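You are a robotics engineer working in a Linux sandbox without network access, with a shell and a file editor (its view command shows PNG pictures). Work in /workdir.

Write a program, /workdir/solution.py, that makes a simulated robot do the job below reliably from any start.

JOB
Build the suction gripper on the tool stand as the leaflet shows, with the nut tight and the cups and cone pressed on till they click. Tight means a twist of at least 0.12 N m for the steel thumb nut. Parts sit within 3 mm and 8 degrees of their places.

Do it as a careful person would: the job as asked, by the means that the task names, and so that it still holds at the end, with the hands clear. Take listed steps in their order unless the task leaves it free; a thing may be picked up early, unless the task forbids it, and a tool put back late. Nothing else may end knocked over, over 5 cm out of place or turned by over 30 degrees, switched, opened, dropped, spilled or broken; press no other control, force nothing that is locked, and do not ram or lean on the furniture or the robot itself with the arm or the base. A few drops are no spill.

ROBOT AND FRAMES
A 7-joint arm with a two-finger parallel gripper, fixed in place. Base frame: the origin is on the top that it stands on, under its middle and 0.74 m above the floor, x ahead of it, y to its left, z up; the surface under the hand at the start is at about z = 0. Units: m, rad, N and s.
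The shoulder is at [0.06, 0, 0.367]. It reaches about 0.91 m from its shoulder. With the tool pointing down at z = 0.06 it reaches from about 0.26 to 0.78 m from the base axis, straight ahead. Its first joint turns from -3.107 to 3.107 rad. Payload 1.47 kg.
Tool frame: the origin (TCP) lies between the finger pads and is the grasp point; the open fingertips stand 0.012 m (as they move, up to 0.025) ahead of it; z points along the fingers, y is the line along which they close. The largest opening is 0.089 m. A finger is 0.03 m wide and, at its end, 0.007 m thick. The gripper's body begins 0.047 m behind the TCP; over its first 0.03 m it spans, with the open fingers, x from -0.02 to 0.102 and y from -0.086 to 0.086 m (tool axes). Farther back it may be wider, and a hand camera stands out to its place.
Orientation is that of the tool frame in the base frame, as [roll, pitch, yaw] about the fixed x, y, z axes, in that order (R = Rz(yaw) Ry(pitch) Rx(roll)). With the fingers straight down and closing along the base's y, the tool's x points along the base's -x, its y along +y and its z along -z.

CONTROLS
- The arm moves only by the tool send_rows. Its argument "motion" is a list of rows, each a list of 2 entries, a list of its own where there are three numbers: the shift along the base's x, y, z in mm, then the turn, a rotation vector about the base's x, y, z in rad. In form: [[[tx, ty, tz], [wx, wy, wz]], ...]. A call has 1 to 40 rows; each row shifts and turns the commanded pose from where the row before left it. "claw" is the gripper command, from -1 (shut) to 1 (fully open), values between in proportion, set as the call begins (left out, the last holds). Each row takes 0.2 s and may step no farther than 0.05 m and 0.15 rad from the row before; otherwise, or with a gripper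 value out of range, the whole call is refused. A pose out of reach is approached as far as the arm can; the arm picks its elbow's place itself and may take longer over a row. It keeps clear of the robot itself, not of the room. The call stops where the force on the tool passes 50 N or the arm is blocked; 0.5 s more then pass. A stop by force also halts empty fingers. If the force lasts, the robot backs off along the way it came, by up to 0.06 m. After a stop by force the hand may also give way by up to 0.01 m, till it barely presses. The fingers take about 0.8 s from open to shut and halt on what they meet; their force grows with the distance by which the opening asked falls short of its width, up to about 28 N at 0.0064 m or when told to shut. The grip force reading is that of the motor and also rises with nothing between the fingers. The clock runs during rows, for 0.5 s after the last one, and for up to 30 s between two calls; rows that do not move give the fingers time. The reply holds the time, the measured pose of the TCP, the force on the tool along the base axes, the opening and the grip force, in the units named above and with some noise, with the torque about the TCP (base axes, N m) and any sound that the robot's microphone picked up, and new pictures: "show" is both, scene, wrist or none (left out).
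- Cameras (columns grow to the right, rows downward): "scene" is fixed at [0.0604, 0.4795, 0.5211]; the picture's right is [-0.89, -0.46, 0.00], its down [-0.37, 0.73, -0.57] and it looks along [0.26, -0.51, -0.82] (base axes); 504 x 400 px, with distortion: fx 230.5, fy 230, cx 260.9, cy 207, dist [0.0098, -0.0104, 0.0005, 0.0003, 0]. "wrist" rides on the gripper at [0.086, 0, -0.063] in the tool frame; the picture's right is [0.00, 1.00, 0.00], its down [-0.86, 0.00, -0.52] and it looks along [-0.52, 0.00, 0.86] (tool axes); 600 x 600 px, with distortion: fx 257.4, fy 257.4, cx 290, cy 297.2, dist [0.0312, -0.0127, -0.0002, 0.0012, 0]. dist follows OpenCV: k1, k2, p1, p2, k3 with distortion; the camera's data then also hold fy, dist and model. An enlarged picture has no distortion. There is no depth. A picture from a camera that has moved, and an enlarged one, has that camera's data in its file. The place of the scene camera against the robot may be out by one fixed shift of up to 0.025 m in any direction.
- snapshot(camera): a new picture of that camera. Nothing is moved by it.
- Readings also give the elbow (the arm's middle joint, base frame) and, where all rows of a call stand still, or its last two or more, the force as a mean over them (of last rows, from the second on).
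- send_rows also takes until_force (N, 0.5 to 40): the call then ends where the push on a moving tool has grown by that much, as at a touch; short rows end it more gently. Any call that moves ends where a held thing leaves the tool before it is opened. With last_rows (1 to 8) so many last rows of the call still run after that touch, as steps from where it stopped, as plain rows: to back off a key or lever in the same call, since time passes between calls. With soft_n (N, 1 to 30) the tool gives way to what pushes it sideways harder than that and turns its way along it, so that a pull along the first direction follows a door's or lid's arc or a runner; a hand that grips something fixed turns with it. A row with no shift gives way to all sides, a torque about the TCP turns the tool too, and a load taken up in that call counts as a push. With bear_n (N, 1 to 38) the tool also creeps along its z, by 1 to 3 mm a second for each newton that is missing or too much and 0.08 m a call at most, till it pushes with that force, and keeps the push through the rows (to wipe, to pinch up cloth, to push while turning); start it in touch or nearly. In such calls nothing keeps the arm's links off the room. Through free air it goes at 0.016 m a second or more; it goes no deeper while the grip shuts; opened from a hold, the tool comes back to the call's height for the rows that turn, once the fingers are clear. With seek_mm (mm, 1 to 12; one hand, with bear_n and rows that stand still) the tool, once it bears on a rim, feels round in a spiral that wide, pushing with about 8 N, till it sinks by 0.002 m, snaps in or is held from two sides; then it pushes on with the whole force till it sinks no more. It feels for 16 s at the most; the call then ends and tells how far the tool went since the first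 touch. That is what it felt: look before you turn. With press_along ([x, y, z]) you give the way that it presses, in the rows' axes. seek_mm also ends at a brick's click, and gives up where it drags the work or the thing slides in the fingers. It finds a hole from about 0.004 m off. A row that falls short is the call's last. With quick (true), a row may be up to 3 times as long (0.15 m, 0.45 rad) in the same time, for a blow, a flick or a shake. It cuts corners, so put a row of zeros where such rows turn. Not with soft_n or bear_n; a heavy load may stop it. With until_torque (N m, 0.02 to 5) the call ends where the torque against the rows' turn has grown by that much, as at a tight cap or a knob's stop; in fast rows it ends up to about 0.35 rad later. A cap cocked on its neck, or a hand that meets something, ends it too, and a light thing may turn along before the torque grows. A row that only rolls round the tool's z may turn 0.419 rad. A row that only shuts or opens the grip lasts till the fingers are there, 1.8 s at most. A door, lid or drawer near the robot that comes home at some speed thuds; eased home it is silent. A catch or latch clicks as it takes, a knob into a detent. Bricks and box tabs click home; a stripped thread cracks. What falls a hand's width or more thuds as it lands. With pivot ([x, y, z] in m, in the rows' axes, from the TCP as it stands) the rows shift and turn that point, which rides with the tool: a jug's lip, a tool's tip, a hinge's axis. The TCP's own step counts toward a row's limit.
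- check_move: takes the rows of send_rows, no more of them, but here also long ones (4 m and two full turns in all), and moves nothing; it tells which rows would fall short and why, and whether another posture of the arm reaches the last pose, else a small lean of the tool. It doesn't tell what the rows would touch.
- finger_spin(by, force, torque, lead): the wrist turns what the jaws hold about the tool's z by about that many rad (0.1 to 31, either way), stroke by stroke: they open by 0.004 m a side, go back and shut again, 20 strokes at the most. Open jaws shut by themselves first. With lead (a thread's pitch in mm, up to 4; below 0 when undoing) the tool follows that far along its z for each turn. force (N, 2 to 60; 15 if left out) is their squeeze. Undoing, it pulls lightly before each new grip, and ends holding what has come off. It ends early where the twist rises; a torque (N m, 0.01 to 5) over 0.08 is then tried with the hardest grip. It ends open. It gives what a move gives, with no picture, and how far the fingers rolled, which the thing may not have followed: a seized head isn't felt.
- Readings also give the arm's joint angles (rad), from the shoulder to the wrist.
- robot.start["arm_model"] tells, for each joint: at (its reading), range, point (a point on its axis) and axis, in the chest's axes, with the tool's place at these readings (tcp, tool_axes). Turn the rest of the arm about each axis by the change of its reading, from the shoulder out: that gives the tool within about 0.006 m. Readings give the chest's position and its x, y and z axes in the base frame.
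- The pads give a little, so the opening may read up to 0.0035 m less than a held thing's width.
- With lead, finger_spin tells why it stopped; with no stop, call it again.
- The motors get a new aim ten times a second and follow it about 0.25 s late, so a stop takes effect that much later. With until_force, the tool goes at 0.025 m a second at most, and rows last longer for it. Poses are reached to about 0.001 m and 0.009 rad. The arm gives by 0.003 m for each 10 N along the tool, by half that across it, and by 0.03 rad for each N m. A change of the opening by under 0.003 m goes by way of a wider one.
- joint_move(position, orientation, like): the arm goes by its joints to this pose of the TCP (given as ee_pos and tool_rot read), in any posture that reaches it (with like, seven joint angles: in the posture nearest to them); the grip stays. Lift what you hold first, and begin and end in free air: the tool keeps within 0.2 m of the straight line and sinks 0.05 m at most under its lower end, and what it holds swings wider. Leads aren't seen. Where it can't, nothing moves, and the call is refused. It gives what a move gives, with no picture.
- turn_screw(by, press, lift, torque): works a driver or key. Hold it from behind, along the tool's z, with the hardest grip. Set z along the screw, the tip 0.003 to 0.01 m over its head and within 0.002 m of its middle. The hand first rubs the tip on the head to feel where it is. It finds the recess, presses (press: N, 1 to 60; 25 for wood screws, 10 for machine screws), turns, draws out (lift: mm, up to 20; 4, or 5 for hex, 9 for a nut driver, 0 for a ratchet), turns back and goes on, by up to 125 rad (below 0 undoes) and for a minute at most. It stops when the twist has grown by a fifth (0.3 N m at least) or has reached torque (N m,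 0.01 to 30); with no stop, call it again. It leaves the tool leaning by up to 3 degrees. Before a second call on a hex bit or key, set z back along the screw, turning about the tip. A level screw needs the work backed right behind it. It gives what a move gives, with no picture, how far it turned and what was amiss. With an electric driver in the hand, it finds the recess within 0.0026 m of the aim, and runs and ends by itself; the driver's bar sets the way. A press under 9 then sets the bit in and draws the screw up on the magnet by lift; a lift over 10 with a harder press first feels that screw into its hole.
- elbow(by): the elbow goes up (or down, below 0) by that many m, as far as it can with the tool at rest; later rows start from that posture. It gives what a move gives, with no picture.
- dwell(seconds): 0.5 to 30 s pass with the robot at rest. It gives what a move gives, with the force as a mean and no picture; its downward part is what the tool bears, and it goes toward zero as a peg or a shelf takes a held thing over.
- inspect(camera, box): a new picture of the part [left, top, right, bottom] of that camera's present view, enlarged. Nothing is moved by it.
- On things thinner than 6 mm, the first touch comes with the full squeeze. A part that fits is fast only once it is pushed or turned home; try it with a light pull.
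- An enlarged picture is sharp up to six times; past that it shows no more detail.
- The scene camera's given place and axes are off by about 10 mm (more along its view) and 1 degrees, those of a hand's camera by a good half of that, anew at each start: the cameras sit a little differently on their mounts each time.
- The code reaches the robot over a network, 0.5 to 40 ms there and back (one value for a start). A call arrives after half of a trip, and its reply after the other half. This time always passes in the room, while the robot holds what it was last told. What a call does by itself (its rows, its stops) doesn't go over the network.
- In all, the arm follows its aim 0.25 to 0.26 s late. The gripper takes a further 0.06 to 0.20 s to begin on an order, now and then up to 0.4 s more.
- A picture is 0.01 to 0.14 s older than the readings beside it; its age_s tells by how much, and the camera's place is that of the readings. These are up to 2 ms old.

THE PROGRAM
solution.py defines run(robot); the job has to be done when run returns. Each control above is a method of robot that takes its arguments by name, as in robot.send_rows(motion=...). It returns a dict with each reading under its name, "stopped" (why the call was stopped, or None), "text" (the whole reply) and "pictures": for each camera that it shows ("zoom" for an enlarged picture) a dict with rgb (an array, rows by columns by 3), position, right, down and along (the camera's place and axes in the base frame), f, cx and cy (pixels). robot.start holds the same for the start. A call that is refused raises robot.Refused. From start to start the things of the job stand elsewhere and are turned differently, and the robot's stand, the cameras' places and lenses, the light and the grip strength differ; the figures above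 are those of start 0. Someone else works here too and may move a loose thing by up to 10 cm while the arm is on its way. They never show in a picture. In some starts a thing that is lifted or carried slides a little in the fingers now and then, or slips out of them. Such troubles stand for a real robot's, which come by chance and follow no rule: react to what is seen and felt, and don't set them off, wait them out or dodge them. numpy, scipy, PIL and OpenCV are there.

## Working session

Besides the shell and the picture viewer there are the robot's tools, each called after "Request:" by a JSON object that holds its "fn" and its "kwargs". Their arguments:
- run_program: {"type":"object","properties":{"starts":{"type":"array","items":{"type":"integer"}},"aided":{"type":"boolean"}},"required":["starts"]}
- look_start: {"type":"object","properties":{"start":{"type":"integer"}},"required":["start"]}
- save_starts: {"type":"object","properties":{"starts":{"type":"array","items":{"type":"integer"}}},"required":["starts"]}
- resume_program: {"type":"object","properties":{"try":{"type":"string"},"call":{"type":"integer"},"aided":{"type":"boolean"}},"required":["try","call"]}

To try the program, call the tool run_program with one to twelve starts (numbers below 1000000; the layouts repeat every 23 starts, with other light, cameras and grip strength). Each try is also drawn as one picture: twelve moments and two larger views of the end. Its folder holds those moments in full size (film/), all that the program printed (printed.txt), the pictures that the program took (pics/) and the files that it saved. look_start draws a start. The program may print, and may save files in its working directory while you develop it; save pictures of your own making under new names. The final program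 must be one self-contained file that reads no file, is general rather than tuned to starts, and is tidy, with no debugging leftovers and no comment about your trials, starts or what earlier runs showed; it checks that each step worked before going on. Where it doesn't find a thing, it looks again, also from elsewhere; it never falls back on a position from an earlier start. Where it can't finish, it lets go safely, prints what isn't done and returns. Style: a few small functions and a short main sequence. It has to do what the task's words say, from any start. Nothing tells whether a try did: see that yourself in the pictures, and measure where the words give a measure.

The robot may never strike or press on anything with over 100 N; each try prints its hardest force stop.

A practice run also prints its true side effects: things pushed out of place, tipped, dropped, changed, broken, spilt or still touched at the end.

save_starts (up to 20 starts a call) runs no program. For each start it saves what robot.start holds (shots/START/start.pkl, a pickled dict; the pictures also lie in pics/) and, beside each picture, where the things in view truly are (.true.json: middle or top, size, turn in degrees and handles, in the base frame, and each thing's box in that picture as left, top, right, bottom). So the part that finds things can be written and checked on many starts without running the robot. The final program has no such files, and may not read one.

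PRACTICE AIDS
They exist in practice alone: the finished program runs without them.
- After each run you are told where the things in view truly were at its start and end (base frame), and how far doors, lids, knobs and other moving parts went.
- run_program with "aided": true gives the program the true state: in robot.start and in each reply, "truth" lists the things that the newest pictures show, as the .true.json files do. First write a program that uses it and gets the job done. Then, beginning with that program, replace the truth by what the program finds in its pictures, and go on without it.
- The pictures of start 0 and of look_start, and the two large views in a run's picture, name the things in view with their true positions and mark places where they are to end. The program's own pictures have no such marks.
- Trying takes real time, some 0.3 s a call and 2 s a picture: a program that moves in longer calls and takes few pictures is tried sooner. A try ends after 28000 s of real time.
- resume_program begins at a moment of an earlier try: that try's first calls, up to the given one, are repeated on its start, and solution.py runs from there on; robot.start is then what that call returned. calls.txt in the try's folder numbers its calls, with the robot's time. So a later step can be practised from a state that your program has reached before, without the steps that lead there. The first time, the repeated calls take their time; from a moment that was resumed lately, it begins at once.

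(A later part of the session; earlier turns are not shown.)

```bash
cd /workdir && for r in 55,64 116,133 538,543 668,674 694,701 751,756; do sed -n ${r}p runs/027_start85/log.txt | grep -v '^  study\|^     ->' | cut -c1-260; echo; done; ls runs/027_start85; cat runs/027_start85/*.txt | grep -i -E "side effect|dropped|slip" | sort | uniq -c | cut -c1-200 | head
```

```text
CLEAR [sleeve(255.1 -15.8 12.7 y-8.8 l0.0 s0.89), cup(272.3 47.9 14.4 y-1.3 l0.0 s0.70)]
   [pic 31 t=188 real=348 q=[-0.1, -0.4, 0.4, 3.1, 0.4, 0.5, -1.1]]
   elbow 0.04833251869404398 [-0.154, -0.457, 0.429, 3.086, 0.393, 0.511, 0.572]
   [pic 32 t=193 real=351 q=[-0.2, -0.5, 0.4, 3.1, 0.4, 0.5, 0.6]]
   [pic 33 t=202 real=365 q=[0.1, -0.2, 0.3, 3.1, 0.3, 0.2, -0.2]]
  grip cup(270.9 46.3 14.6 y-4.3 l0.0 s0.80) cup(270.8 46.2 14.6 y-4.3 l0.0 s0.83) [ 0.2162  0.2159  0.037   0.     -0.      0.0581] [0. 0. 1.] [-0.     -0.      0.0224] ([0.271, 0.046, 0.015], -53.0, 0)
SETBACK the fingers missed the cup
CLEAR [cup(270.8 46.2 14.6 y-4.3 l0.0 s0.80), sleeve(255.1 -15.8 12.7 y-8.8 l0.0 s0.89)]

   [pic 49 t=386 real=511 q=[-0.2, 0.5, -0.3, 2.2, 0.3, 0.5, -0.4]]
  grip cross(478.9 -229.7 25.0 y26.0 l0.0 s0.81) cross(478.9 -229.8 25.0 y25.9 l0.0 s0.80) [-0.5015  0.4777  0.0231  0.     -0.      0.1697] [0. 0. 1.] [-0.      0.     -0.0019] ([0.479, -0.23, 0.025], 26.0, 0)
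   ! send_rows 397.8 [0.4796, -0.2307, 0.0828] [-0.13 -0.15  2.21]  stopped in row 6: the held thing left the tool; the commanded pose is now the measured one
SETBACK the part slipped out of the fingers
   [pic 50 t=404 real=520 q=[-0.1, 0.1, -0.4, 2.0, 0.0, 1.1, -0.0]]
  turned up cross(479.6 -227.3 25.1 y26.0 l0.0 s0.73)
STEP Step(kind='cross', entry=78, release=56, height=56, push=6, radius=0, side=0)
   [pic 51 t=409 real=525 q=[-0.1, 0.3, -0.3, 2.1, 0.1, 0.8, -0.9]]
   [pic 52 t=413 real=528 q=[0.0, 0.3, -0.6, 2.1, 0.3, 0.8, 0.6]]
   [pic 53 t=418 real=534 q=[-0.2, 0.5, -0.3, 2.2, 0.3, 0.5, -0.4]]
  grip cross(480.2 -227.9 25.0 y25.9 l0.0 s0.79) cross(479.9 -228.1 25.0 y26.0 l0.0 s0.77) [-0.497   0.478   0.0231 -0.      0.      0.1638] [0. 0. 1.] [-0.     -0.     -0.0019] ([0.48, -0.228, 0.025], 26.0, 0)
   ! send_rows 431.2 [0.4794, -0.2274, 0.0863] [-0.83 -0.95  1.81]  stopped in row 5: the held thing left the tool; the commanded pose is now the measured one
SETBACK the part slipped out of the fingers
   [pic 54 t=437 real=543 q=[-0.1, 0.1, -0.4, 2.0, 0.0, 1.1, -0.0]]
  turned up cross(479.9 -215.3 25.0 y25.4 l0.0 s0.72)

   [pic 166 t=1678 real=1539 q=[1.0, 0.1, 0.6, 2.8, -0.1, 0.3, 0.0]]
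  grip sleeve(33.2 304.2 13.2 y-0.9 l0.0 s0.91) sleeve(33.4 304.4 13.2 y-0.7 l0.0 s0.95) [ 1.6587  0.3054  0.0372  0.     -0.      0.0715] [0. 0. 1.] [-0.    -0.     0.024] ([0.034, 0.304, 0.013], -47.0, 0)
   ! send_rows 1693.7 [0.2918, 0.1244, 0.129] [-0.26 -0.12 -0.01]  stopped in row 10: the held thing left the tool; the commanded pose is now the measured one
SETBACK the part slipped out of the fingers
   [pic 167 t=1700 real=1553 q=[0.4, -0.7, 0.1, 2.7, 0.1, 1.2, -0.1]]
  turned up sleeve(265.8 173.8 12.8 y2.0 l0.0 s0.88)

   [pic 193 t=1965 real=1798 q=[-0.4, 0.7, 0.2, 1.7, -0.2, 0.7, 0.1]]
  grip cup(630.8 -119.0 14.6 y-0.0 l0.0 s0.79) cup(630.5 -119.0 14.6 y-0.0 l0.0 s0.85) [-0.2055  0.5831  0.037   0.     -0.      0.0307] [0. 0. 1.] [-0.     -0.      0.0224] ([0.631, -0.119, 0.015], -41.0, 0)
   ! send_rows 1975.5 [0.6279, -0.1186, 0.098] [ 0.88  0.06 -1.08]  stopped in row 6: the held thing left the tool; the commanded pose is now the measured one
SETBACK the part slipped out of the fingers
   [pic 194 t=1981 real=1808 q=[-0.4, 0.4, 0.2, 1.5, -0.1, 1.2, 0.1]]
  turned up cup(634.1 -116.9 14.6 y-1.9 l0.0 s0.92)

   [pic 203 t=2040 real=1849 q=[-0.9, 0.5, 0.3, 2.1, -0.3, 0.6, 0.3]]
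  grip cup(479.5 -300.4 14.6 y-0.3 l0.0 s0.79) cup(479.5 -300.4 14.6 y-0.3 l0.0 s0.86) [-0.6214  0.516   0.037  -0.     -0.     -0.082 ] [0. 0. 1.] [-0.     -0.      0.0224] ([0.48, -0.3, 0.015], 22.0, 0)
   ! send_rows 2052.8 [0.4101, -0.2114, 0.098] [-0.02  1.06 -0.18]  stopped in row 8: the held thing left the tool; the commanded pose is now the measured one
SETBACK the part slipped out of the fingers
   [pic 204 t=2059 real=1861 q=[-0.9, -0.2, 0.3, 2.2, 0.1, 1.1, -0.1]]
  turned up cup(508.4 -313.8 14.6 y-1.9 l180.0 s0.74)

   [pic 216 t=2177 real=1953 q=[-0.6, 0.3, 0.0, 2.4, 0.0, 0.9, 0.0]]
  grip cup(306.1 -132.5 14.6 y-0.4 l180.0 s0.79) cup(306.3 -132.8 14.6 y-0.5 l180.0 s0.85) [-0.4954  0.2907  0.0317  0.0188 -0.5233 -0.0359] [0. 0. 1.] [-0.0012  0.      0.0205] ([0.306, -0.133, 0.015], 2.0, 180)
   ! send_rows 2189.9 [0.402, -0.214, 0.0922] [-0.44  1.18  0.11]  stopped in row 24: the held thing left the tool; the commanded pose is now the measured one
SETBACK the part slipped out of the fingers
   [pic 217 t=2197 real=1965 q=[-0.1, -0.2, -0.4, 2.2, -0.1, 1.1, 0.1]]
  turned up cup(324.6 -243.5 11.6 y125.3 l81.0 s0.61)

calls.txt
film
film.png
log.txt
pics
printed.txt
solution.py
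views.pkl
     13 SETBACK the part slipped out of the fingers
     13 Setback: the part slipped out of the fingers
```

Request:
{"fn": "run_program", "kwargs": {"starts": [101,102,103,104,105,106,107,108]}}

```text
start 101: the program ran to its end; ended at 1831 s after 1232 calls; force stops 0; side effects: none; picture: runs/028_start101/film.png
truly, at the start (base frame, m): wrist adapter middle [0.428, -0.739, 0.036], turned -114.0 degrees; gripper cross middle [0.231, -0.658, 0.025], turned 33.0 degrees; vacuum manifold middle [0.427, -0.407, 0.007], turned 167.0 degrees; filter sleeve middle [0.358, -0.365, 0.013], turned -96.0 degrees; air bridge middle [0.153, -0.334, 0.014], turned 117.0 degrees; filter sleeve middle [0.198, 0.029, 0.013], turned -142.0 degrees; air bridge middle [0.394, -0.025, 0.014], turned 103.0 degrees; filter sleeve middle [0.406, -0.317, 0.013], turned -78.0 degrees; air bridge middle [0.307, -0.169, 0.014], turned -121.0 degrees; filter sleeve middle [0.436, -0.11, 0.013], turned -35.0 degrees; air bridge middle [0.349, -0.047, 0.016], turned 98.0 degrees; steel thumb nut middle [0.391, -0.562, 0.007], turned 149.0 degrees; centring cone middle [0.346, -0.415, 0.014], turned -18.0 degrees; suction cup middle [0.177, -0.056, 0.025], turned 96.0 degrees; suction cup middle [0.267, -0.292, 0.015], turned 43.0 degrees; suction cup middle [0.208, -0.124, 0.025], turned -147.0 degrees
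truly, at the end (base frame, m): wrist adapter middle [0.245, -0.413, 0.07], turned -90.0 degrees; gripper cross middle [0.245, -0.413, 0.081], turned 90.0 degrees; vacuum manifold middle [0.245, -0.413, 0.073], turned -180.0 degrees; filter sleeve middle [0.324, -0.413, 0.079], turned -68.0 degrees; air bridge middle [0.281, -0.413, 0.082], turned -179.0 degrees; filter sleeve middle [0.245, -0.492, 0.079], turned 133.0 degrees; air bridge middle [0.245, -0.449, 0.082], turned 91.0 degrees; filter sleeve middle [0.166, -0.413, 0.079], turned -112.0 degrees; air bridge middle [0.209, -0.413, 0.082], turned 1.0 degrees; filter sleeve middle [0.245, -0.334, 0.079], turned -81.0 degrees; air bridge middle [0.245, -0.377, 0.082], turned 90.0 degrees; steel thumb nut middle [0.245, -0.413, 0.086], turned 141.0 degrees; centring cone middle [0.245, -0.413, 0.108], turned -31.0 degrees; suction cup middle [0.245, -0.334, 0.108], turned 52.0 degrees; suction cup middle [0.166, -0.413, 0.108], turned 19.0 degrees; suction cup middle [0.245, -0.492, 0.108], turned 92.0 degrees
Setback: the part slipped out of the fingers
The suction gripper is built.

start 102: the program ran to its end; ended at 1609 s after 1057 calls; force stops 0; side effects: none; picture: runs/028_start102/film.png
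truly, at the start (base frame, m): wrist adapter middle [0.41, -0.313, 0.036], turned -138.0 degrees; gripper cross middle [0.175, -0.569, 0.025], turned -150.0 degrees; vacuum manifold middle [0.36, -0.618, 0.007], turned 95.0 degrees; filter sleeve middle [0.176, -0.273, 0.013], turned -91.0 degrees; air bridge middle [0.306, -0.102, 0.014], turned -108.0 degrees; filter sleeve middle [0.159, -0.395, 0.013], turned -8.0 degrees; air bridge middle [0.414, -0.492, 0.014], turned 143.0 degrees; filter sleeve middle [0.077, -0.418, 0.013], turned 162.0 degrees; air bridge middle [0.278, -0.312, 0.014], turned -72.0 degrees; filter sleeve middle [0.416, -0.14, 0.013], turned 156.0 degrees; air bridge middle [0.196, 0.037, 0.014], turned 139.0 degrees; steel thumb nut middle [0.269, -0.777, 0.007], turned -162.0 degrees; centring cone middle [0.349, -0.531, 0.014], turned 125.0 degrees; suction cup middle [0.289, -0.218, 0.015], turned 113.0 degrees; suction cup middle [0.439, -0.043, 0.015], turned -48.0 degrees; suction cup middle [0.461, -0.16, 0.015], turned 157.0 degrees
truly, at the end (base frame, m): wrist adapter middle [0.245, -0.413, 0.07], turned 179.0 degrees; gripper cross middle [0.245, -0.413, 0.081], turned -91.0 degrees; vacuum manifold middle [0.245, -0.413, 0.073], turned 89.0 degrees; filter sleeve middle [0.324, -0.414, 0.079], turned -48.0 degrees; air bridge middle [0.246, -0.377, 0.082], turned -91.0 degrees; filter sleeve middle [0.246, -0.334, 0.079], turned 6.0 degrees; air bridge middle [0.209, -0.412, 0.082], turned 179.0 degrees; filter sleeve middle [0.166, -0.411, 0.079], turned 176.0 degrees; air bridge middle [0.281, -0.413, 0.082], turned -1.0 degrees; filter sleeve middle [0.243, -0.492, 0.079], turned 112.0 degrees; air bridge middle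 [0.244, -0.449, 0.082], turned 89.0 degrees; steel thumb nut middle [0.245, -0.413, 0.086], turned -155.0 degrees; centring cone middle [0.245, -0.413, 0.108], turned 120.0 degrees; suction cup middle [0.324, -0.414, 0.108], turned 93.0 degrees; suction cup middle [0.243, -0.492, 0.108], turned -111.0 degrees; suction cup middle [0.166, -0.411, 0.108], turned 108.0 degrees
The suction gripper is built.

start 103: the program ran to its end; ended at 1981 s after 1299 calls; force stops 0; side effects: none; picture: runs/028_start103/film.png
truly, at the start (base frame, m): wrist adapter middle [0.455, 0.424, 0.036], turned -161.0 degrees; gripper cross middle [0.476, 0.22, 0.025], turned 160.0 degrees; vacuum manifold middle [0.712, 0.443, 0.007], turned 92.0 degrees; filter sleeve middle [0.202, 0.325, 0.013], turned -55.0 degrees; air bridge middle [0.056, 0.446, 0.014], turned 13.0 degrees; filter sleeve middle [-0.12, 0.3, 0.013], turned -144.0 degrees; air bridge middle [0.001, 0.452, 0.014], turned 120.0 degrees; filter sleeve middle [-0.174, 0.23, 0.013], turned 7.0 degrees; air bridge middle [0.146, 0.13, 0.014], turned -116.0 degrees; filter sleeve middle [0.144, 0.321, 0.013], turned -36.0 degrees; air bridge middle [-0.104, 0.361, 0.014], turned 127.0 degrees; steel thumb nut middle [0.554, 0.384, 0.007], turned 51.0 degrees; centring cone middle [0.76, 0.34, 0.014], turned -165.0 degrees; suction cup middle [0.236, 0.227, 0.025], turned 12.0 degrees; suction cup middle [0.24, 0.422, 0.015], turned 40.0 degrees; suction cup middle [0.176, 0.401, 0.015], turned -111.0 degrees
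truly, at the end (base frame, m): wrist adapter middle [0.262, 0.245, 0.07], turned 180.0 degrees; gripper cross middle [0.263, 0.246, 0.081], turned -180.0 degrees; vacuum manifold middle [0.263, 0.246, 0.073], turned 90.0 degrees; filter sleeve middle [0.342, 0.246, 0.079], turned -37.0 degrees; air bridge middle [0.299, 0.246, 0.082], turned 0.0 degrees; filter sleeve middle [0.263, 0.324, 0.079], turned 46.0 degrees; air bridge middle [0.227, 0.246, 0.082], turned 0.0 degrees; filter sleeve middle [0.263, 0.167, 0.079], turned 73.0 degrees; air bridge middle [0.263, 0.281, 0.082], turned -90.0 degrees; filter sleeve middle [0.183, 0.245, 0.079], turned -32.0 degrees; air bridge middle [0.263, 0.21, 0.082], turned 90.0 degrees; steel thumb nut middle [0.262, 0.245, 0.086], turned 62.0 degrees; centring cone middle [0.262, 0.245, 0.108], turned -140.0 degrees; suction cup middle [0.262, 0.325, 0.108], turned 36.0 degrees; suction cup middle [0.263, 0.167, 0.108], turned 14.0 degrees; suction cup middle [0.184, 0.246, 0.108], turned -126.0 degrees
Setback: the part slipped out of the fingers
The suction gripper is built.

start 104: the program ran to its end; ended at 1780 s after 1168 calls; force stops 0; side effects: none; picture: runs/028_start104/film.png
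truly, at the start (base frame, m): wrist adapter middle [0.318, 0.397, 0.036], turned 65.0 degrees; gripper cross middle [0.63, 0.303, 0.025], turned -84.0 degrees; vacuum manifold middle [0.811, 0.235, 0.007], turned 21.0 degrees; filter sleeve middle [0.378, 0.376, 0.013], turned -166.0 degrees; air bridge middle [0.065, 0.305, 0.014], turned -168.0 degrees; filter sleeve middle [-0.053, 0.405, 0.013], turned 116.0 degrees; air bridge middle [0.243, 0.327, 0.014], turned 176.0 degrees; filter sleeve middle [0.415, 0.202, 0.023], turned 16.0 degrees; air bridge middle [0.41, 0.393, 0.014], turned -88.0 degrees; filter sleeve middle [0.338, 0.261, 0.023], turned 58.0 degrees; air bridge middle [0.102, 0.43, 0.014], turned -52.0 degrees; steel thumb nut middle [0.639, 0.436, 0.007], turned 124.0 degrees; centring cone middle [0.45, 0.375, 0.014], turned -30.0 degrees; suction cup middle [0.343, 0.129, 0.015], turned 109.0 degrees; suction cup middle [0.473, 0.25, 0.015], turned -106.0 degrees; suction cup middle [-0.003, 0.414, 0.015], turned 33.0 degrees
truly, at the end (base frame, m): wrist adapter middle [0.362, 0.245, 0.07], turned 89.0 degrees; gripper cross middle [0.363, 0.245, 0.081], turned -91.0 degrees; vacuum manifold middle [0.363, 0.245, 0.073], turned 89.0 degrees; filter sleeve middle [0.441, 0.243, 0.079], turned 179.0 degrees; air bridge middle [0.363, 0.281, 0.082], turned -92.0 degrees; filter sleeve middle [0.361, 0.166, 0.079], turned 41.0 degrees; air bridge middle [0.398, 0.244, 0.082], turned -1.0 degrees; filter sleeve middle [0.284, 0.246, 0.079], turned 37.0 degrees; air bridge middle [0.327, 0.245, 0.082], turned 179.0 degrees; filter sleeve middle [0.364, 0.324, 0.079], turned 147.0 degrees; air bridge middle [0.362, 0.209, 0.082], turned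 -91.0 degrees; steel thumb nut middle [0.362, 0.245, 0.086], turned 121.0 degrees; centring cone middle [0.362, 0.245, 0.108], turned -39.0 degrees; suction cup middle [0.442, 0.243, 0.108], turned 101.0 degrees; suction cup middle [0.364, 0.324, 0.108], turned -88.0 degrees; suction cup middle [0.361, 0.166, 0.108], turned -43.0 degrees
The suction gripper is built.

start 105: the program ran to its end; ended at 1779 s after 1150 calls; force stops 0; side effects: none; picture: runs/028_start105/film.png
truly, at the start (base frame, m): wrist adapter middle [0.53, 0.027, 0.036], turned -81.0 degrees; gripper cross middle [0.61, -0.296, 0.025], turned 69.0 degrees; vacuum manifold middle [0.616, -0.015, 0.007], turned -143.0 degrees; filter sleeve middle [0.433, -0.085, 0.013], turned -169.0 degrees; air bridge middle [0.321, 0.294, 0.014], turned -152.0 degrees; filter sleeve middle [0.262, 0.056, 0.013], turned -142.0 degrees; air bridge middle [0.387, 0.11, 0.014], turned 11.0 degrees; filter sleeve middle [0.079, 0.327, 0.013], turned -173.0 degrees; air bridge middle [0.252, -0.006, 0.014], turned 118.0 degrees; filter sleeve middle [-0.006, 0.269, 0.013], turned -87.0 degrees; air bridge middle [0.186, 0.346, 0.014], turned -163.0 degrees; steel thumb nut middle [0.587, -0.101, 0.007], turned -172.0 degrees; centring cone middle [0.703, -0.117, 0.014], turned -171.0 degrees; suction cup middle [0.178, 0.111, 0.025], turned 11.0 degrees; suction cup middle [0.305, -0.101, 0.015], turned 108.0 degrees; suction cup middle [0.307, 0.101, 0.015], turned 95.0 degrees
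truly, at the end (base frame, m): wrist adapter middle [0.359, -0.013, 0.07], turned -45.0 degrees; gripper cross middle [0.359, -0.013, 0.081], turned 136.0 degrees; vacuum manifold middle [0.359, -0.013, 0.073], turned -135.0 degrees; filter sleeve middle [0.304, -0.069, 0.079], turned -165.0 degrees; air bridge middle [0.334, 0.012, 0.082], turned 135.0 degrees; filter sleeve middle [0.415, 0.044, 0.079], turned 174.0 degrees; air bridge middle [0.385, 0.013, 0.082], turned 45.0 degrees; filter sleeve middle [0.303, 0.043, 0.079], turned 112.0 degrees; air bridge middle [0.334, -0.039, 0.082], turned 46.0 degrees; filter sleeve middle [0.416, -0.068, 0.079], turned 160.0 degrees; air bridge middle [0.385, -0.038, 0.082], turned 136.0 degrees; steel thumb nut middle [0.359, -0.013, 0.086], turned -157.0 degrees; centring cone middle [0.359, -0.013, 0.108], turned -161.0 degrees; suction cup middle [0.303, 0.043, 0.108], turned 12.0 degrees; suction cup middle [0.304, -0.069, 0.108], turned 108.0 degrees; suction cup middle [0.415, 0.044, 0.108], turned 85.0 degrees
Setback: the sleeve is no longer where it was
The suction gripper is built.

start 106: the program ran to its end; ended at 1544 s after 1017 calls; force stops 0; side effects: none; picture: runs/028_start106/film.png
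truly, at the start (base frame, m): wrist adapter middle [0.352, -0.606, 0.036], turned 78.0 degrees; gripper cross middle [0.187, -0.704, 0.025], turned -74.0 degrees; vacuum manifold middle [0.119, -0.471, 0.007], turned 128.0 degrees; filter sleeve middle [0.299, -0.011, 0.013], turned -166.0 degrees; air bridge middle [0.407, -0.31, 0.014], turned -12.0 degrees; filter sleeve middle [0.24, -0.534, 0.013], turned -42.0 degrees; air bridge middle [0.44, -0.419, 0.014], turned 12.0 degrees; filter sleeve middle [0.354, -0.303, 0.013], turned -59.0 degrees; air bridge middle [0.304, -0.214, 0.014], turned 94.0 degrees; filter sleeve middle [0.417, -0.116, 0.013], turned 95.0 degrees; air bridge middle [0.448, -0.179, 0.014], turned -29.0 degrees; steel thumb nut middle [0.442, -0.683, 0.007], turned 153.0 degrees; centring cone middle [0.37, -0.736, 0.014], turned 4.0 degrees; suction cup middle [0.131, -0.314, 0.015], turned -166.0 degrees; suction cup middle [0.163, -0.014, 0.015], turned 155.0 degrees; suction cup middle [0.343, -0.011, 0.015], turned 157.0 degrees
truly, at the end (base frame, m): wrist adapter middle [0.245, -0.413, 0.07], turned 90.0 degrees; gripper cross middle [0.245, -0.413, 0.081], turned 0.0 degrees; vacuum manifold middle [0.245, -0.413, 0.073], turned -180.0 degrees; filter sleeve middle [0.246, -0.492, 0.079], turned 121.0 degrees; air bridge middle [0.281, -0.412, 0.082], turned 1.0 degrees; filter sleeve middle [0.324, -0.412, 0.079], turned -23.0 degrees; air bridge middle [0.209, -0.413, 0.082], turned 0.0 degrees; filter sleeve middle [0.166, -0.413, 0.079], turned -87.0 degrees; air bridge middle [0.245, -0.377, 0.082], turned 90.0 degrees; filter sleeve middle [0.245, -0.333, 0.079], turned 58.0 degrees; air bridge middle [0.246,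 -0.448, 0.082], turned -90.0 degrees; steel thumb nut middle [0.245, -0.413, 0.086], turned 142.0 degrees; centring cone middle [0.245, -0.413, 0.108], turned -84.0 degrees; suction cup middle [0.324, -0.412, 0.108], turned -134.0 degrees; suction cup middle [0.166, -0.413, 0.108], turned 89.0 degrees; suction cup middle [0.245, -0.334, 0.108], turned 95.0 degrees
The suction gripper is built.

start 107: the program ran to its end; ended at 1650 s after 1092 calls; force stops 0; side effects: none; picture: runs/028_start107/film.png
truly, at the start (base frame, m): wrist adapter middle [0.441, -0.326, 0.036], turned -81.0 degrees; gripper cross middle [0.238, -0.612, 0.025], turned -83.0 degrees; vacuum manifold middle [0.142, -0.18, 0.007], turned -147.0 degrees; filter sleeve middle [0.243, -0.166, 0.013], turned -141.0 degrees; air bridge middle [0.291, -0.164, 0.014], turned -133.0 degrees; filter sleeve middle [0.235, -0.4, 0.013], turned -36.0 degrees; air bridge middle [0.428, -0.019, 0.014], turned -14.0 degrees; filter sleeve middle [0.308, 0.08, 0.013], turned 80.0 degrees; air bridge middle [0.271, 0.157, 0.014], turned -38.0 degrees; filter sleeve middle [0.416, -0.193, 0.013], turned 18.0 degrees; air bridge middle [0.439, 0.16, 0.014], turned 21.0 degrees; steel thumb nut middle [0.358, -0.394, 0.007], turned -26.0 degrees; centring cone middle [0.313, -0.367, 0.014], turned -118.0 degrees; suction cup middle [0.332, -0.322, 0.015], turned 156.0 degrees; suction cup middle [0.274, -0.241, 0.025], turned 137.0 degrees; suction cup middle [0.347, -0.243, 0.015], turned 80.0 degrees
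truly, at the end (base frame, m): wrist adapter middle [0.245, -0.263, 0.07], turned -90.0 degrees; gripper cross middle [0.245, -0.263, 0.081], turned -90.0 degrees; vacuum manifold middle [0.245, -0.263, 0.073], turned -90.0 degrees; filter sleeve middle [0.166, -0.263, 0.079], turned -169.0 degrees; air bridge middle [0.281, -0.263, 0.082], turned -180.0 degrees; filter sleeve middle [0.324, -0.263, 0.079], turned -14.0 degrees; air bridge middle [0.209, -0.263, 0.082], turned 0.0 degrees; filter sleeve middle [0.245, -0.342, 0.079], turned -7.0 degrees; air bridge middle [0.245, -0.227, 0.082], turned -90.0 degrees; filter sleeve middle [0.245, -0.184, 0.079], turned 13.0 degrees; air bridge middle [0.245, -0.299, 0.082], turned -90.0 degrees; steel thumb nut middle [0.245, -0.263, 0.086], turned -29.0 degrees; centring cone middle [0.245, -0.263, 0.108], turned -7.0 degrees; suction cup middle [0.245, -0.184, 0.108], turned 165.0 degrees; suction cup middle [0.324, -0.263, 0.108], turned 63.0 degrees; suction cup middle [0.166, -0.263, 0.108], turned 56.0 degrees
The suction gripper is built.

start 108: the program ran to its end; ended at 1578 s after 1051 calls; force stops 0; side effects: none; picture: runs/028_start108/film.png
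truly, at the start (base frame, m): wrist adapter middle [0.389, 0.161, 0.036], turned 164.0 degrees; gripper cross middle [0.479, -0.23, 0.025], turned 26.0 degrees; vacuum manifold middle [0.496, 0.05, 0.007], turned 112.0 degrees; filter sleeve middle [0.034, 0.304, 0.013], turned -47.0 degrees; air bridge middle [0.279, -0.145, 0.014], turned -20.0 degrees; filter sleeve middle [0.255, -0.016, 0.013], turned 3.0 degrees; air bridge middle [0.282, 0.136, 0.014], turned 161.0 degrees; filter sleeve middle [0.137, 0.387, 0.013], turned -31.0 degrees; air bridge middle [0.326, 0.294, 0.014], turned -77.0 degrees; filter sleeve middle [0.26, 0.359, 0.013], turned 114.0 degrees; air bridge middle [0.137, 0.326, 0.014], turned -101.0 degrees; steel thumb nut middle [0.736, -0.114, 0.007], turned -71.0 degrees; centring cone middle [0.595, -0.031, 0.014], turned 170.0 degrees; suction cup middle [0.271, 0.046, 0.015], turned -53.0 degrees; suction cup middle [0.457, 0.121, 0.015], turned -37.0 degrees; suction cup middle [0.363, -0.115, 0.015], turned -27.0 degrees
truly, at the end (base frame, m): wrist adapter middle [0.359, -0.012, 0.07], turned 135.0 degrees; gripper cross middle [0.359, -0.012, 0.081], turned 44.0 degrees; vacuum manifold middle [0.359, -0.012, 0.073], turned 134.0 degrees; filter sleeve middle [0.305, 0.045, 0.079], turned -136.0 degrees; air bridge middle [0.385, 0.013, 0.082], turned 43.0 degrees; filter sleeve middle [0.416, 0.042, 0.079], turned 13.0 degrees; air bridge middle [0.333, -0.037, 0.082], turned -136.0 degrees; filter sleeve middle [0.414, -0.069, 0.079], turned -112.0 degrees; air bridge middle [0.334, 0.014, 0.082], turned 134.0 degrees; filter sleeve middle [0.302, -0.067, 0.079], turned 38.0 degrees; air bridge middle [0.384, -0.038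, 0.082], turned 134.0 degrees; steel thumb nut middle [0.359, -0.012, 0.086], turned -62.0 degrees; centring cone middle [0.359, -0.012, 0.108], turned 166.0 degrees; suction cup middle [0.305, 0.045, 0.108], turned -57.0 degrees; suction cup middle [0.302, -0.067, 0.108], turned -91.0 degrees; suction cup middle [0.416, 0.042, 0.108], turned 63.0 degrees
The suction gripper is built.
```

```bash
cd /workdir && ls runs/028_start101/film runs/028_start101/pics | tail -8; cat mont.py; tail -4 runs/028_start101/calls.txt | cut -c1-250; grep -ci -E "click|snap" runs/028_start10*/calls.txt; df -h /workdir | tail -1
```

```text
973_zoom.json
973_zoom.png
990_zoom.json
990_zoom.png
993_zoom.json
993_zoom.png
996_zoom.json
996_zoom.png
import sys,cv2,numpy as np
def mont(files,cols,w,out,labels=None):
    ims=[]
    for i,f in enumerate(files):
        im=cv2.imread(f) if isinstance(f,str) else f
        h=int(im.shape[0]*w/im.shape[1]); im=cv2.resize(im,(w,h),interpolation=cv2.INTER_AREA if w<im.shape[1] else cv2.INTER_CUBIC)
        if labels: cv2.putText(im,str(labels[i]),(4,16),0,0.55,(0,0,255),2)
        ims.append(im)
    H=max(i.shape[0] for i in ims)
    ims=[np.pad(i,((0,H-i.shape[0]),(0,0),(0,0))) for i in ims]
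    while len(ims)%cols: ims.append(np.zeros_like(ims[0]))
    cv2.imwrite(out,np.vstack([np.hstack(ims[i:i+cols]) for i in range(0,len(ims),cols)]))
if __name__=='__main__':
    fs=sys.argv[4:]
    mont(fs,int(sys.argv[2]),int(sys.argv[3]),sys.argv[1],[f.split('/')[-1][:-4] for f in fs])
1229 1826.5 s inspect
1230 1826.6 s check_move
1231 1830.7 s send_rows
1232 1830.8 s inspect
runs/028_start101/calls.txt:0
runs/028_start102/calls.txt:0
runs/028_start103/calls.txt:0
runs/028_start104/calls.txt:0
runs/028_start105/calls.txt:0
runs/028_start106/calls.txt:0
runs/028_start107/calls.txt:0
runs/028_start108/calls.txt:0
/dev/vda        252G   13G   69G  16% /
```

View /workdir/runs/028_start103/film.png

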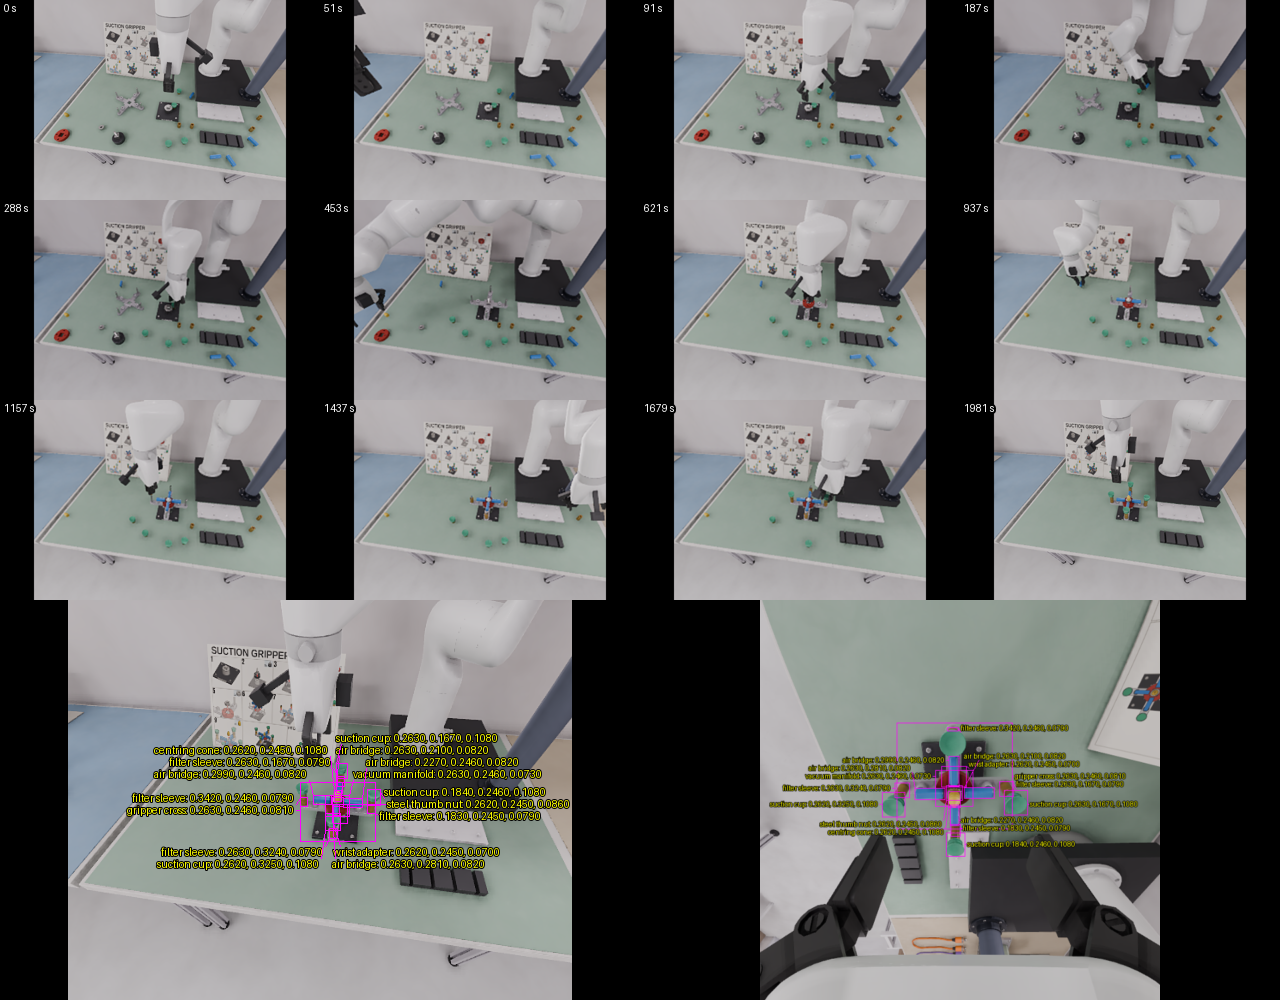

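Request:
{"fn": "run_program", "kwargs": {"starts": [109,110,111,112,113,114,115,116]}}

```text
start 109: the program ran to its end; ended at 1820 s after 1164 calls; force stops 0; side effects: none; picture: runs/029_start109/film.png
truly, at the start (base frame, m): wrist adapter middle [0.083, -0.327, 0.036], turned -179.0 degrees; gripper cross middle [0.189, -0.618, 0.025], turned 93.0 degrees; vacuum manifold middle [0.38, -0.466, 0.007], turned 68.0 degrees; filter sleeve middle [0.427, 0.02, 0.013], turned 179.0 degrees; air bridge middle [0.354, 0.045, 0.014], turned -25.0 degrees; filter sleeve middle [0.117, -0.177, 0.013], turned -103.0 degrees; air bridge middle [0.234, -0.22, 0.014], turned -12.0 degrees; filter sleeve middle [0.351, -0.211, 0.013], turned -21.0 degrees; air bridge middle [0.402, -0.218, 0.014], turned -8.0 degrees; filter sleeve middle [0.361, -0.271, 0.013], turned 26.0 degrees; air bridge middle [0.453, -0.304, 0.014], turned -81.0 degrees; steel thumb nut middle [0.373, -0.36, 0.007], turned 41.0 degrees; centring cone middle [0.283, -0.46, 0.014], turned -91.0 degrees; suction cup middle [0.42, -0.079, 0.015], turned -1.0 degrees; suction cup middle [0.159, -0.312, 0.015], turned 122.0 degrees; suction cup middle [0.287, -0.288, 0.025], turned -111.0 degrees
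truly, at the end (base frame, m): wrist adapter middle [0.245, -0.313, 0.07], turned -180.0 degrees; gripper cross middle [0.245, -0.313, 0.081], turned 91.0 degrees; vacuum manifold middle [0.245, -0.313, 0.073], turned 91.0 degrees; filter sleeve middle [0.246, -0.392, 0.079], turned 118.0 degrees; air bridge middle [0.246, -0.349, 0.082], turned 90.0 degrees; filter sleeve middle [0.244, -0.234, 0.079], turned -83.0 degrees; air bridge middle [0.281, -0.313, 0.082], turned -179.0 degrees; filter sleeve middle [0.166, -0.314, 0.079], turned -57.0 degrees; air bridge middle [0.209, -0.314, 0.082], turned 1.0 degrees; filter sleeve middle [0.324, -0.312, 0.079], turned -23.0 degrees; air bridge middle [0.245, -0.277, 0.082], turned -88.0 degrees; steel thumb nut middle [0.245, -0.313, 0.086], turned 28.0 degrees; centring cone middle [0.245, -0.313, 0.108], turned -87.0 degrees; suction cup middle [0.166, -0.314, 0.108], turned -60.0 degrees; suction cup middle [0.324, -0.312, 0.108], turned 144.0 degrees; suction cup middle [0.244, -0.234, 0.108], turned -165.0 degrees
Setback: the part slipped out of the fingers
The suction gripper is built.

start 110: the program ran to its end; ended at 1597 s after 1067 calls; force stops 0; side effects: none; picture: runs/029_start110/film.png
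truly, at the start (base frame, m): wrist adapter middle [0.742, -0.213, 0.036], turned 94.0 degrees; gripper cross middle [0.524, -0.197, 0.025], turned -28.0 degrees; vacuum manifold middle [0.643, -0.065, 0.007], turned -141.0 degrees; filter sleeve middle [0.219, 0.235, 0.013], turned -5.0 degrees; air bridge middle [0.373, 0.058, 0.014], turned 171.0 degrees; filter sleeve middle [0.53, 0.058, 0.013], turned 161.0 degrees; air bridge middle [0.255, 0.316, 0.014], turned 9.0 degrees; filter sleeve middle [0.347, -0.035, 0.013], turned -104.0 degrees; air bridge middle [0.287, -0.133, 0.014], turned 40.0 degrees; filter sleeve middle [0.321, 0.305, 0.013], turned -52.0 degrees; air bridge middle [0.475, 0.12, 0.014], turned 131.0 degrees; steel thumb nut middle [0.471, 0.013, 0.007], turned -147.0 degrees; centring cone middle [0.625, -0.311, 0.014], turned 87.0 degrees; suction cup middle [0.242, -0.069, 0.015], turned 42.0 degrees; suction cup middle [0.308, -0.059, 0.015], turned -142.0 degrees; suction cup middle [0.431, 0.079, 0.015], turned -86.0 degrees
truly, at the end (base frame, m): wrist adapter middle [0.43, -0.083, 0.07], turned 135.0 degrees; gripper cross middle [0.43, -0.084, 0.081], turned -45.0 degrees; vacuum manifold middle [0.43, -0.084, 0.073], turned -135.0 degrees; filter sleeve middle [0.374, -0.027, 0.079], turned -65.0 degrees; air bridge middle [0.455, -0.058, 0.082], turned -135.0 degrees; filter sleeve middle [0.486, -0.028, 0.079], turned 140.0 degrees; air bridge middle [0.455, -0.109, 0.082], turned -45.0 degrees; filter sleeve middle [0.374, -0.139, 0.079], turned -127.0 degrees; air bridge middle [0.404, -0.109, 0.082], turned 44.0 degrees; filter sleeve middle [0.485, -0.14, 0.079], turned -120.0 degrees; air bridge middle [0.405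, -0.058, 0.082], turned 135.0 degrees; steel thumb nut middle [0.43, -0.083, 0.086], turned -107.0 degrees; centring cone middle [0.43, -0.083, 0.108], turned 102.0 degrees; suction cup middle [0.374, -0.027, 0.108], turned 60.0 degrees; suction cup middle [0.486, -0.028, 0.108], turned 165.0 degrees; suction cup middle [0.373, -0.139, 0.108], turned -123.0 degrees
The suction gripper is built.

start 111: the program ran to its end; ended at 1574 s after 1043 calls; force stops 0; side effects: none; picture: runs/029_start111/film.png
truly, at the start (base frame, m): wrist adapter middle [0.409, -0.218, 0.036], turned 89.0 degrees; gripper cross middle [0.243, -0.542, 0.025], turned 170.0 degrees; vacuum manifold middle [0.41, -0.515, 0.007], turned -148.0 degrees; filter sleeve middle [0.388, 0.048, 0.013], turned -122.0 degrees; air bridge middle [0.151, -0.266, 0.014], turned -65.0 degrees; filter sleeve middle [0.415, -0.34, 0.013], turned 41.0 degrees; air bridge middle [0.325, -0.27, 0.014], turned -98.0 degrees; filter sleeve middle [0.111, -0.213, 0.013], turned -101.0 degrees; air bridge middle [0.447, -0.014, 0.014], turned 3.0 degrees; filter sleeve middle [0.441, 0.034, 0.013], turned -24.0 degrees; air bridge middle [0.375, 0.097, 0.014], turned -62.0 degrees; steel thumb nut middle [0.194, -0.403, 0.007], turned -147.0 degrees; centring cone middle [0.4, -0.65, 0.014], turned -111.0 degrees; suction cup middle [0.446, -0.144, 0.015], turned -44.0 degrees; suction cup middle [0.253, -0.19, 0.015], turned 22.0 degrees; suction cup middle [0.106, -0.371, 0.015], turned 2.0 degrees
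truly, at the end (base frame, m): wrist adapter middle [0.245, -0.313, 0.07], turned 90.0 degrees; gripper cross middle [0.245, -0.313, 0.081], turned -178.0 degrees; vacuum manifold middle [0.245, -0.313, 0.073], turned -179.0 degrees; filter sleeve middle [0.243, -0.234, 0.079], turned -171.0 degrees; air bridge middle [0.209, -0.314, 0.082], turned 2.0 degrees; filter sleeve middle [0.166, -0.315, 0.079], turned 20.0 degrees; air bridge middle [0.281, -0.312, 0.082], turned 2.0 degrees; filter sleeve middle [0.323, -0.311, 0.079], turned -67.0 degrees; air bridge middle [0.244, -0.277, 0.082], turned -87.0 degrees; filter sleeve middle [0.247, -0.392, 0.079], turned -98.0 degrees; air bridge middle [0.245, -0.349, 0.082], turned -88.0 degrees; steel thumb nut middle [0.245, -0.313, 0.086], turned 152.0 degrees; centring cone middle [0.245, -0.313, 0.108], turned -108.0 degrees; suction cup middle [0.243, -0.234, 0.108], turned -78.0 degrees; suction cup middle [0.166, -0.315, 0.108], turned 12.0 degrees; suction cup middle [0.324, -0.311, 0.108], turned 36.0 degrees
Setback: the part slipped out of the fingers
The suction gripper is built.

start 112: the program ran to its end; ended at 1633 s after 1076 calls; force stops 0; side effects: none; picture: runs/029_start112/film.png
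truly, at the start (base frame, m): wrist adapter middle [0.468, 0.317, 0.036], turned -105.0 degrees; gripper cross middle [0.634, 0.276, 0.025], turned 167.0 degrees; vacuum manifold middle [0.317, 0.398, 0.007], turned 21.0 degrees; filter sleeve middle [0.313, 0.195, 0.023], turned 9.0 degrees; air bridge middle [0.443, 0.432, 0.014], turned -39.0 degrees; filter sleeve middle [0.09, 0.293, 0.013], turned 8.0 degrees; air bridge middle [0.106, 0.462, 0.014], turned -84.0 degrees; filter sleeve middle [0.391, 0.194, 0.023], turned -37.0 degrees; air bridge middle [-0.05, 0.29, 0.014], turned -41.0 degrees; filter sleeve middle [0.375, 0.14, 0.013], turned 45.0 degrees; air bridge middle [0.272, 0.176, 0.014], turned 110.0 degrees; steel thumb nut middle [0.579, 0.432, 0.007], turned -131.0 degrees; centring cone middle [0.648, 0.449, 0.014], turned -17.0 degrees; suction cup middle [0.273, 0.324, 0.015], turned 168.0 degrees; suction cup middle [0.3, 0.029, 0.015], turned -98.0 degrees; suction cup middle [0.14, 0.295, 0.015], turned 129.0 degrees
truly, at the end (base frame, m): wrist adapter middle [0.363, 0.245, 0.07], turned -91.0 degrees; gripper cross middle [0.363, 0.245, 0.081], turned 178.0 degrees; vacuum manifold middle [0.363, 0.245, 0.073], turned -1.0 degrees; filter sleeve middle [0.366, 0.325, 0.079], turned 9.0 degrees; air bridge middle [0.326, 0.247, 0.082], turned -2.0 degrees; filter sleeve middle [0.36, 0.166, 0.079], turned -52.0 degrees; air bridge middle [0.364, 0.281, 0.082], turned -93.0 degrees; filter sleeve middle [0.284, 0.248, 0.079], turned -33.0 degrees; air bridge middle [0.361, 0.21, 0.082], turned -92.0 degrees; filter sleeve middle [0.442, 0.243, 0.079], turned 148.0 degrees; air bridge middle [0.399, 0.244, 0.082], turned -2.0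 degrees; steel thumb nut middle [0.363, 0.245, 0.086], turned -128.0 degrees; centring cone middle [0.363, 0.245, 0.108], turned -20.0 degrees; suction cup middle [0.442, 0.243, 0.108], turned 139.0 degrees; suction cup middle [0.284, 0.248, 0.108], turned 39.0 degrees; suction cup middle [0.365, 0.324, 0.108], turned 98.0 degrees
The suction gripper is built.

start 113: the program ran to its end; ended at 1613 s after 1062 calls; force stops 0; side effects: none; picture: runs/029_start113/film.png
truly, at the start (base frame, m): wrist adapter middle [0.417, -0.277, 0.036], turned 137.0 degrees; gripper cross middle [0.173, -0.469, 0.025], turned 69.0 degrees; vacuum manifold middle [0.416, -0.546, 0.007], turned -172.0 degrees; filter sleeve middle [0.404, 0.101, 0.013], turned -101.0 degrees; air bridge middle [0.467, -0.07, 0.014], turned -99.0 degrees; filter sleeve middle [0.329, -0.344, 0.013], turned 119.0 degrees; air bridge middle [0.295, -0.144, 0.014], turned 121.0 degrees; filter sleeve middle [0.092, -0.206, 0.013], turned -16.0 degrees; air bridge middle [0.44, -0.131, 0.014], turned 154.0 degrees; filter sleeve middle [0.307, -0.047, 0.013], turned -80.0 degrees; air bridge middle [0.425, 0.029, 0.014], turned -46.0 degrees; steel thumb nut middle [0.327, -0.503, 0.007], turned 103.0 degrees; centring cone middle [0.444, -0.685, 0.014], turned 91.0 degrees; suction cup middle [0.339, -0.286, 0.015], turned 139.0 degrees; suction cup middle [0.383, -0.204, 0.015], turned -58.0 degrees; suction cup middle [0.415, 0.158, 0.015], turned 22.0 degrees
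truly, at the end (base frame, m): wrist adapter middle [0.245, -0.263, 0.07], turned 90.0 degrees; gripper cross middle [0.245, -0.263, 0.081], turned 89.0 degrees; vacuum manifold middle [0.245, -0.263, 0.073], turned 179.0 degrees; filter sleeve middle [0.243, -0.342, 0.079], turned 172.0 degrees; air bridge middle [0.246, -0.227, 0.082], turned -92.0 degrees; filter sleeve middle [0.324, -0.265, 0.079], turned 122.0 degrees; air bridge middle [0.281, -0.264, 0.082], turned 179.0 degrees; filter sleeve middle [0.166, -0.261, 0.079], turned 5.0 degrees; air bridge middle [0.209, -0.262, 0.082], turned 179.0 degrees; filter sleeve middle [0.247, -0.184, 0.079], turned -112.0 degrees; air bridge middle [0.244, -0.299, 0.082], turned -92.0 degrees; steel thumb nut middle [0.245, -0.263, 0.086], turned 107.0 degrees; centring cone middle [0.245, -0.263, 0.108], turned 94.0 degrees; suction cup middle [0.247, -0.184, 0.108], turned 137.0 degrees; suction cup middle [0.166, -0.261, 0.108], turned -103.0 degrees; suction cup middle [0.243, -0.342, 0.108], turned -51.0 degrees
Setback: the part slipped out of the fingers
The suction gripper is built.

start 114: the program ran to its end; ended at 1825 s after 1243 calls; force stops 0; side effects: none; picture: runs/029_start114/film.png
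truly, at the start (base frame, m): wrist adapter middle [0.36, -0.777, 0.036], turned -75.0 degrees; gripper cross middle [0.222, -0.598, 0.025], turned 176.0 degrees; vacuum manifold middle [0.413, -0.465, 0.007], turned -25.0 degrees; filter sleeve middle [0.375, 0.094, 0.013], turned 166.0 degrees; air bridge middle [0.147, -0.465, 0.014], turned 103.0 degrees; filter sleeve middle [0.341, 0.043, 0.013], turned 84.0 degrees; air bridge middle [0.353, -0.369, 0.014], turned 122.0 degrees; filter sleeve middle [0.282, -0.08, 0.013], turned 106.0 degrees; air bridge middle [0.389, -0.28, 0.014], turned 102.0 degrees; filter sleeve middle [0.3, -0.228, 0.013], turned 75.0 degrees; air bridge middle [0.32, -0.273, 0.014], turned -36.0 degrees; steel thumb nut middle [0.423, -0.543, 0.007], turned 28.0 degrees; centring cone middle [0.36, -0.535, 0.014], turned 7.0 degrees; suction cup middle [0.132, -0.361, 0.015], turned -118.0 degrees; suction cup middle [0.431, -0.048, 0.015], turned -70.0 degrees; suction cup middle [0.285, -0.402, 0.025], turned 115.0 degrees
truly, at the end (base frame, m): wrist adapter middle [0.245, -0.363, 0.07], turned -90.0 degrees; gripper cross middle [0.245, -0.363, 0.081], turned -180.0 degrees; vacuum manifold middle [0.245, -0.363, 0.073], turned 0.0 degrees; filter sleeve middle [0.245, -0.442, 0.079], turned 80.0 degrees; air bridge middle [0.209, -0.363, 0.082], turned 180.0 degrees; filter sleeve middle [0.245, -0.284, 0.079], turned 16.0 degrees; air bridge middle [0.245, -0.327, 0.082], turned 90.0 degrees; filter sleeve middle [0.166, -0.363, 0.079], turned 30.0 degrees; air bridge middle [0.245, -0.398, 0.082], turned 90.0 degrees; filter sleeve middle [0.324, -0.363, 0.079], turned 70.0 degrees; air bridge middle [0.281, -0.363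, 0.082], turned 0.0 degrees; steel thumb nut middle [0.245, -0.363, 0.086], turned 18.0 degrees; centring cone middle [0.245, -0.363, 0.108], turned 5.0 degrees; suction cup middle [0.245, -0.442, 0.108], turned -76.0 degrees; suction cup middle [0.245, -0.284, 0.108], turned -118.0 degrees; suction cup middle [0.324, -0.362, 0.108], turned 127.0 degrees
Setback: the fingers missed the cup
The suction gripper is built.

start 115: the program ran to its end; ended at 1580 s after 1027 calls; force stops 0; side effects: none; picture: runs/029_start115/film.png
truly, at the start (base frame, m): wrist adapter middle [0.475, 0.331, 0.036], turned 120.0 degrees; gripper cross middle [0.561, 0.177, 0.025], turned -84.0 degrees; vacuum manifold middle [0.667, 0.335, 0.007], turned -11.0 degrees; filter sleeve middle [0.033, 0.426, 0.013], turned -150.0 degrees; air bridge middle [0.23, 0.418, 0.014], turned -163.0 degrees; filter sleeve middle [0.434, 0.088, 0.013], turned 82.0 degrees; air bridge middle [0.261, 0.35, 0.014], turned 152.0 degrees; filter sleeve middle [-0.057, 0.228, 0.013], turned 163.0 degrees; air bridge middle [-0.057, 0.371, 0.014], turned 88.0 degrees; filter sleeve middle [0.082, 0.311, 0.013], turned -78.0 degrees; air bridge middle [0.319, 0.375, 0.014], turned -152.0 degrees; steel thumb nut middle [0.489, 0.42, 0.007], turned 135.0 degrees; centring cone middle [0.653, 0.402, 0.014], turned 76.0 degrees; suction cup middle [0.319, 0.124, 0.015], turned 22.0 degrees; suction cup middle [0.405, 0.196, 0.025], turned -153.0 degrees; suction cup middle [0.397, 0.27, 0.025], turned 177.0 degrees
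truly, at the end (base frame, m): wrist adapter middle [0.362, 0.245, 0.07], turned 89.0 degrees; gripper cross middle [0.362, 0.245, 0.081], turned -92.0 degrees; vacuum manifold middle [0.362, 0.245, 0.073], turned -1.0 degrees; filter sleeve middle [0.365, 0.324, 0.079], turned 158.0 degrees; air bridge middle [0.363, 0.281, 0.082], turned -92.0 degrees; filter sleeve middle [0.441, 0.243, 0.079], turned 99.0 degrees; air bridge middle [0.326, 0.246, 0.082], turned -2.0 degrees; filter sleeve middle [0.36, 0.166, 0.079], turned 106.0 degrees; air bridge middle [0.361, 0.21, 0.082], turned 88.0 degrees; filter sleeve middle [0.283, 0.248, 0.079], turned -115.0 degrees; air bridge middle [0.398, 0.244, 0.082], turned 178.0 degrees; steel thumb nut middle [0.362, 0.245, 0.086], turned 131.0 degrees; centring cone middle [0.362, 0.245, 0.108], turned 85.0 degrees; suction cup middle [0.441, 0.243, 0.108], turned 23.0 degrees; suction cup middle [0.283, 0.248, 0.108], turned -130.0 degrees; suction cup middle [0.365, 0.324, 0.108], turned -177.0 degrees
The suction gripper is built.

start 116: the program ran to its end; ended at 2183 s after 1415 calls; force stops 0; side effects: none; picture: runs/029_start116/film.png
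truly, at the start (base frame, m): wrist adapter middle [0.382, -0.302, 0.036], turned 163.0 degrees; gripper cross middle [0.198, -0.534, 0.025], turned 47.0 degrees; vacuum manifold middle [0.421, -0.472, 0.007], turned 67.0 degrees; filter sleeve middle [0.117, -0.34, 0.013], turned -24.0 degrees; air bridge middle [0.327, -0.183, 0.014], turned 132.0 degrees; filter sleeve middle [0.366, -0.23, 0.013], turned 151.0 degrees; air bridge middle [0.437, -0.168, 0.014], turned 158.0 degrees; filter sleeve middle [0.358, -0.136, 0.013], turned 133.0 degrees; air bridge middle [0.301, 0.137, 0.014], turned 159.0 degrees; filter sleeve middle [0.22, -0.18, 0.008], turned -173.0 degrees; air bridge middle [0.427, -0.09, 0.014], turned 119.0 degrees; steel thumb nut middle [0.382, -0.581, 0.007], turned -56.0 degrees; centring cone middle [0.403, -0.689, 0.014], turned -105.0 degrees; suction cup middle [0.368, 0.147, 0.015], turned -119.0 degrees; suction cup middle [0.206, -0.156, 0.015], turned -87.0 degrees; suction cup middle [0.204, 0.078, 0.025], turned 40.0 degrees
truly, at the end (base frame, m): wrist adapter middle [0.245, -0.262, 0.07], turned 180.0 degrees; gripper cross middle [0.245, -0.262, 0.081], turned 90.0 degrees; vacuum manifold middle [0.245, -0.262, 0.073], turned 90.0 degrees; filter sleeve middle [0.166, -0.262, 0.079], turned -8.0 degrees; air bridge middle [0.281, -0.263, 0.082], turned -180.0 degrees; filter sleeve middle [0.324, -0.263, 0.079], turned 112.0 degrees; air bridge middle [0.209, -0.263, 0.082], turned 180.0 degrees; filter sleeve middle [0.245, -0.184, 0.079], turned 155.0 degrees; air bridge middle [0.245, -0.298, 0.082], turned 90.0 degrees; filter sleeve middle [0.245, -0.341, 0.079], turned 178.0 degrees; air bridge middle [0.245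, -0.227, 0.082], turned 90.0 degrees; steel thumb nut middle [0.245, -0.262, 0.086], turned -154.0 degrees; centring cone middle [0.245, -0.262, 0.108], turned -87.0 degrees; suction cup middle [0.245, -0.341, 0.108], turned 151.0 degrees; suction cup middle [0.324, -0.263, 0.108], turned -85.0 degrees; suction cup middle [0.245, -0.183, 0.108], turned -35.0 degrees
Setback: the part slipped out of the fingers
Setback: the part slipped out of the fingers
Setback: no place to look from
Setback: no place to look from
Setback: the part slipped out of the fingers
The suction gripper is built.
```

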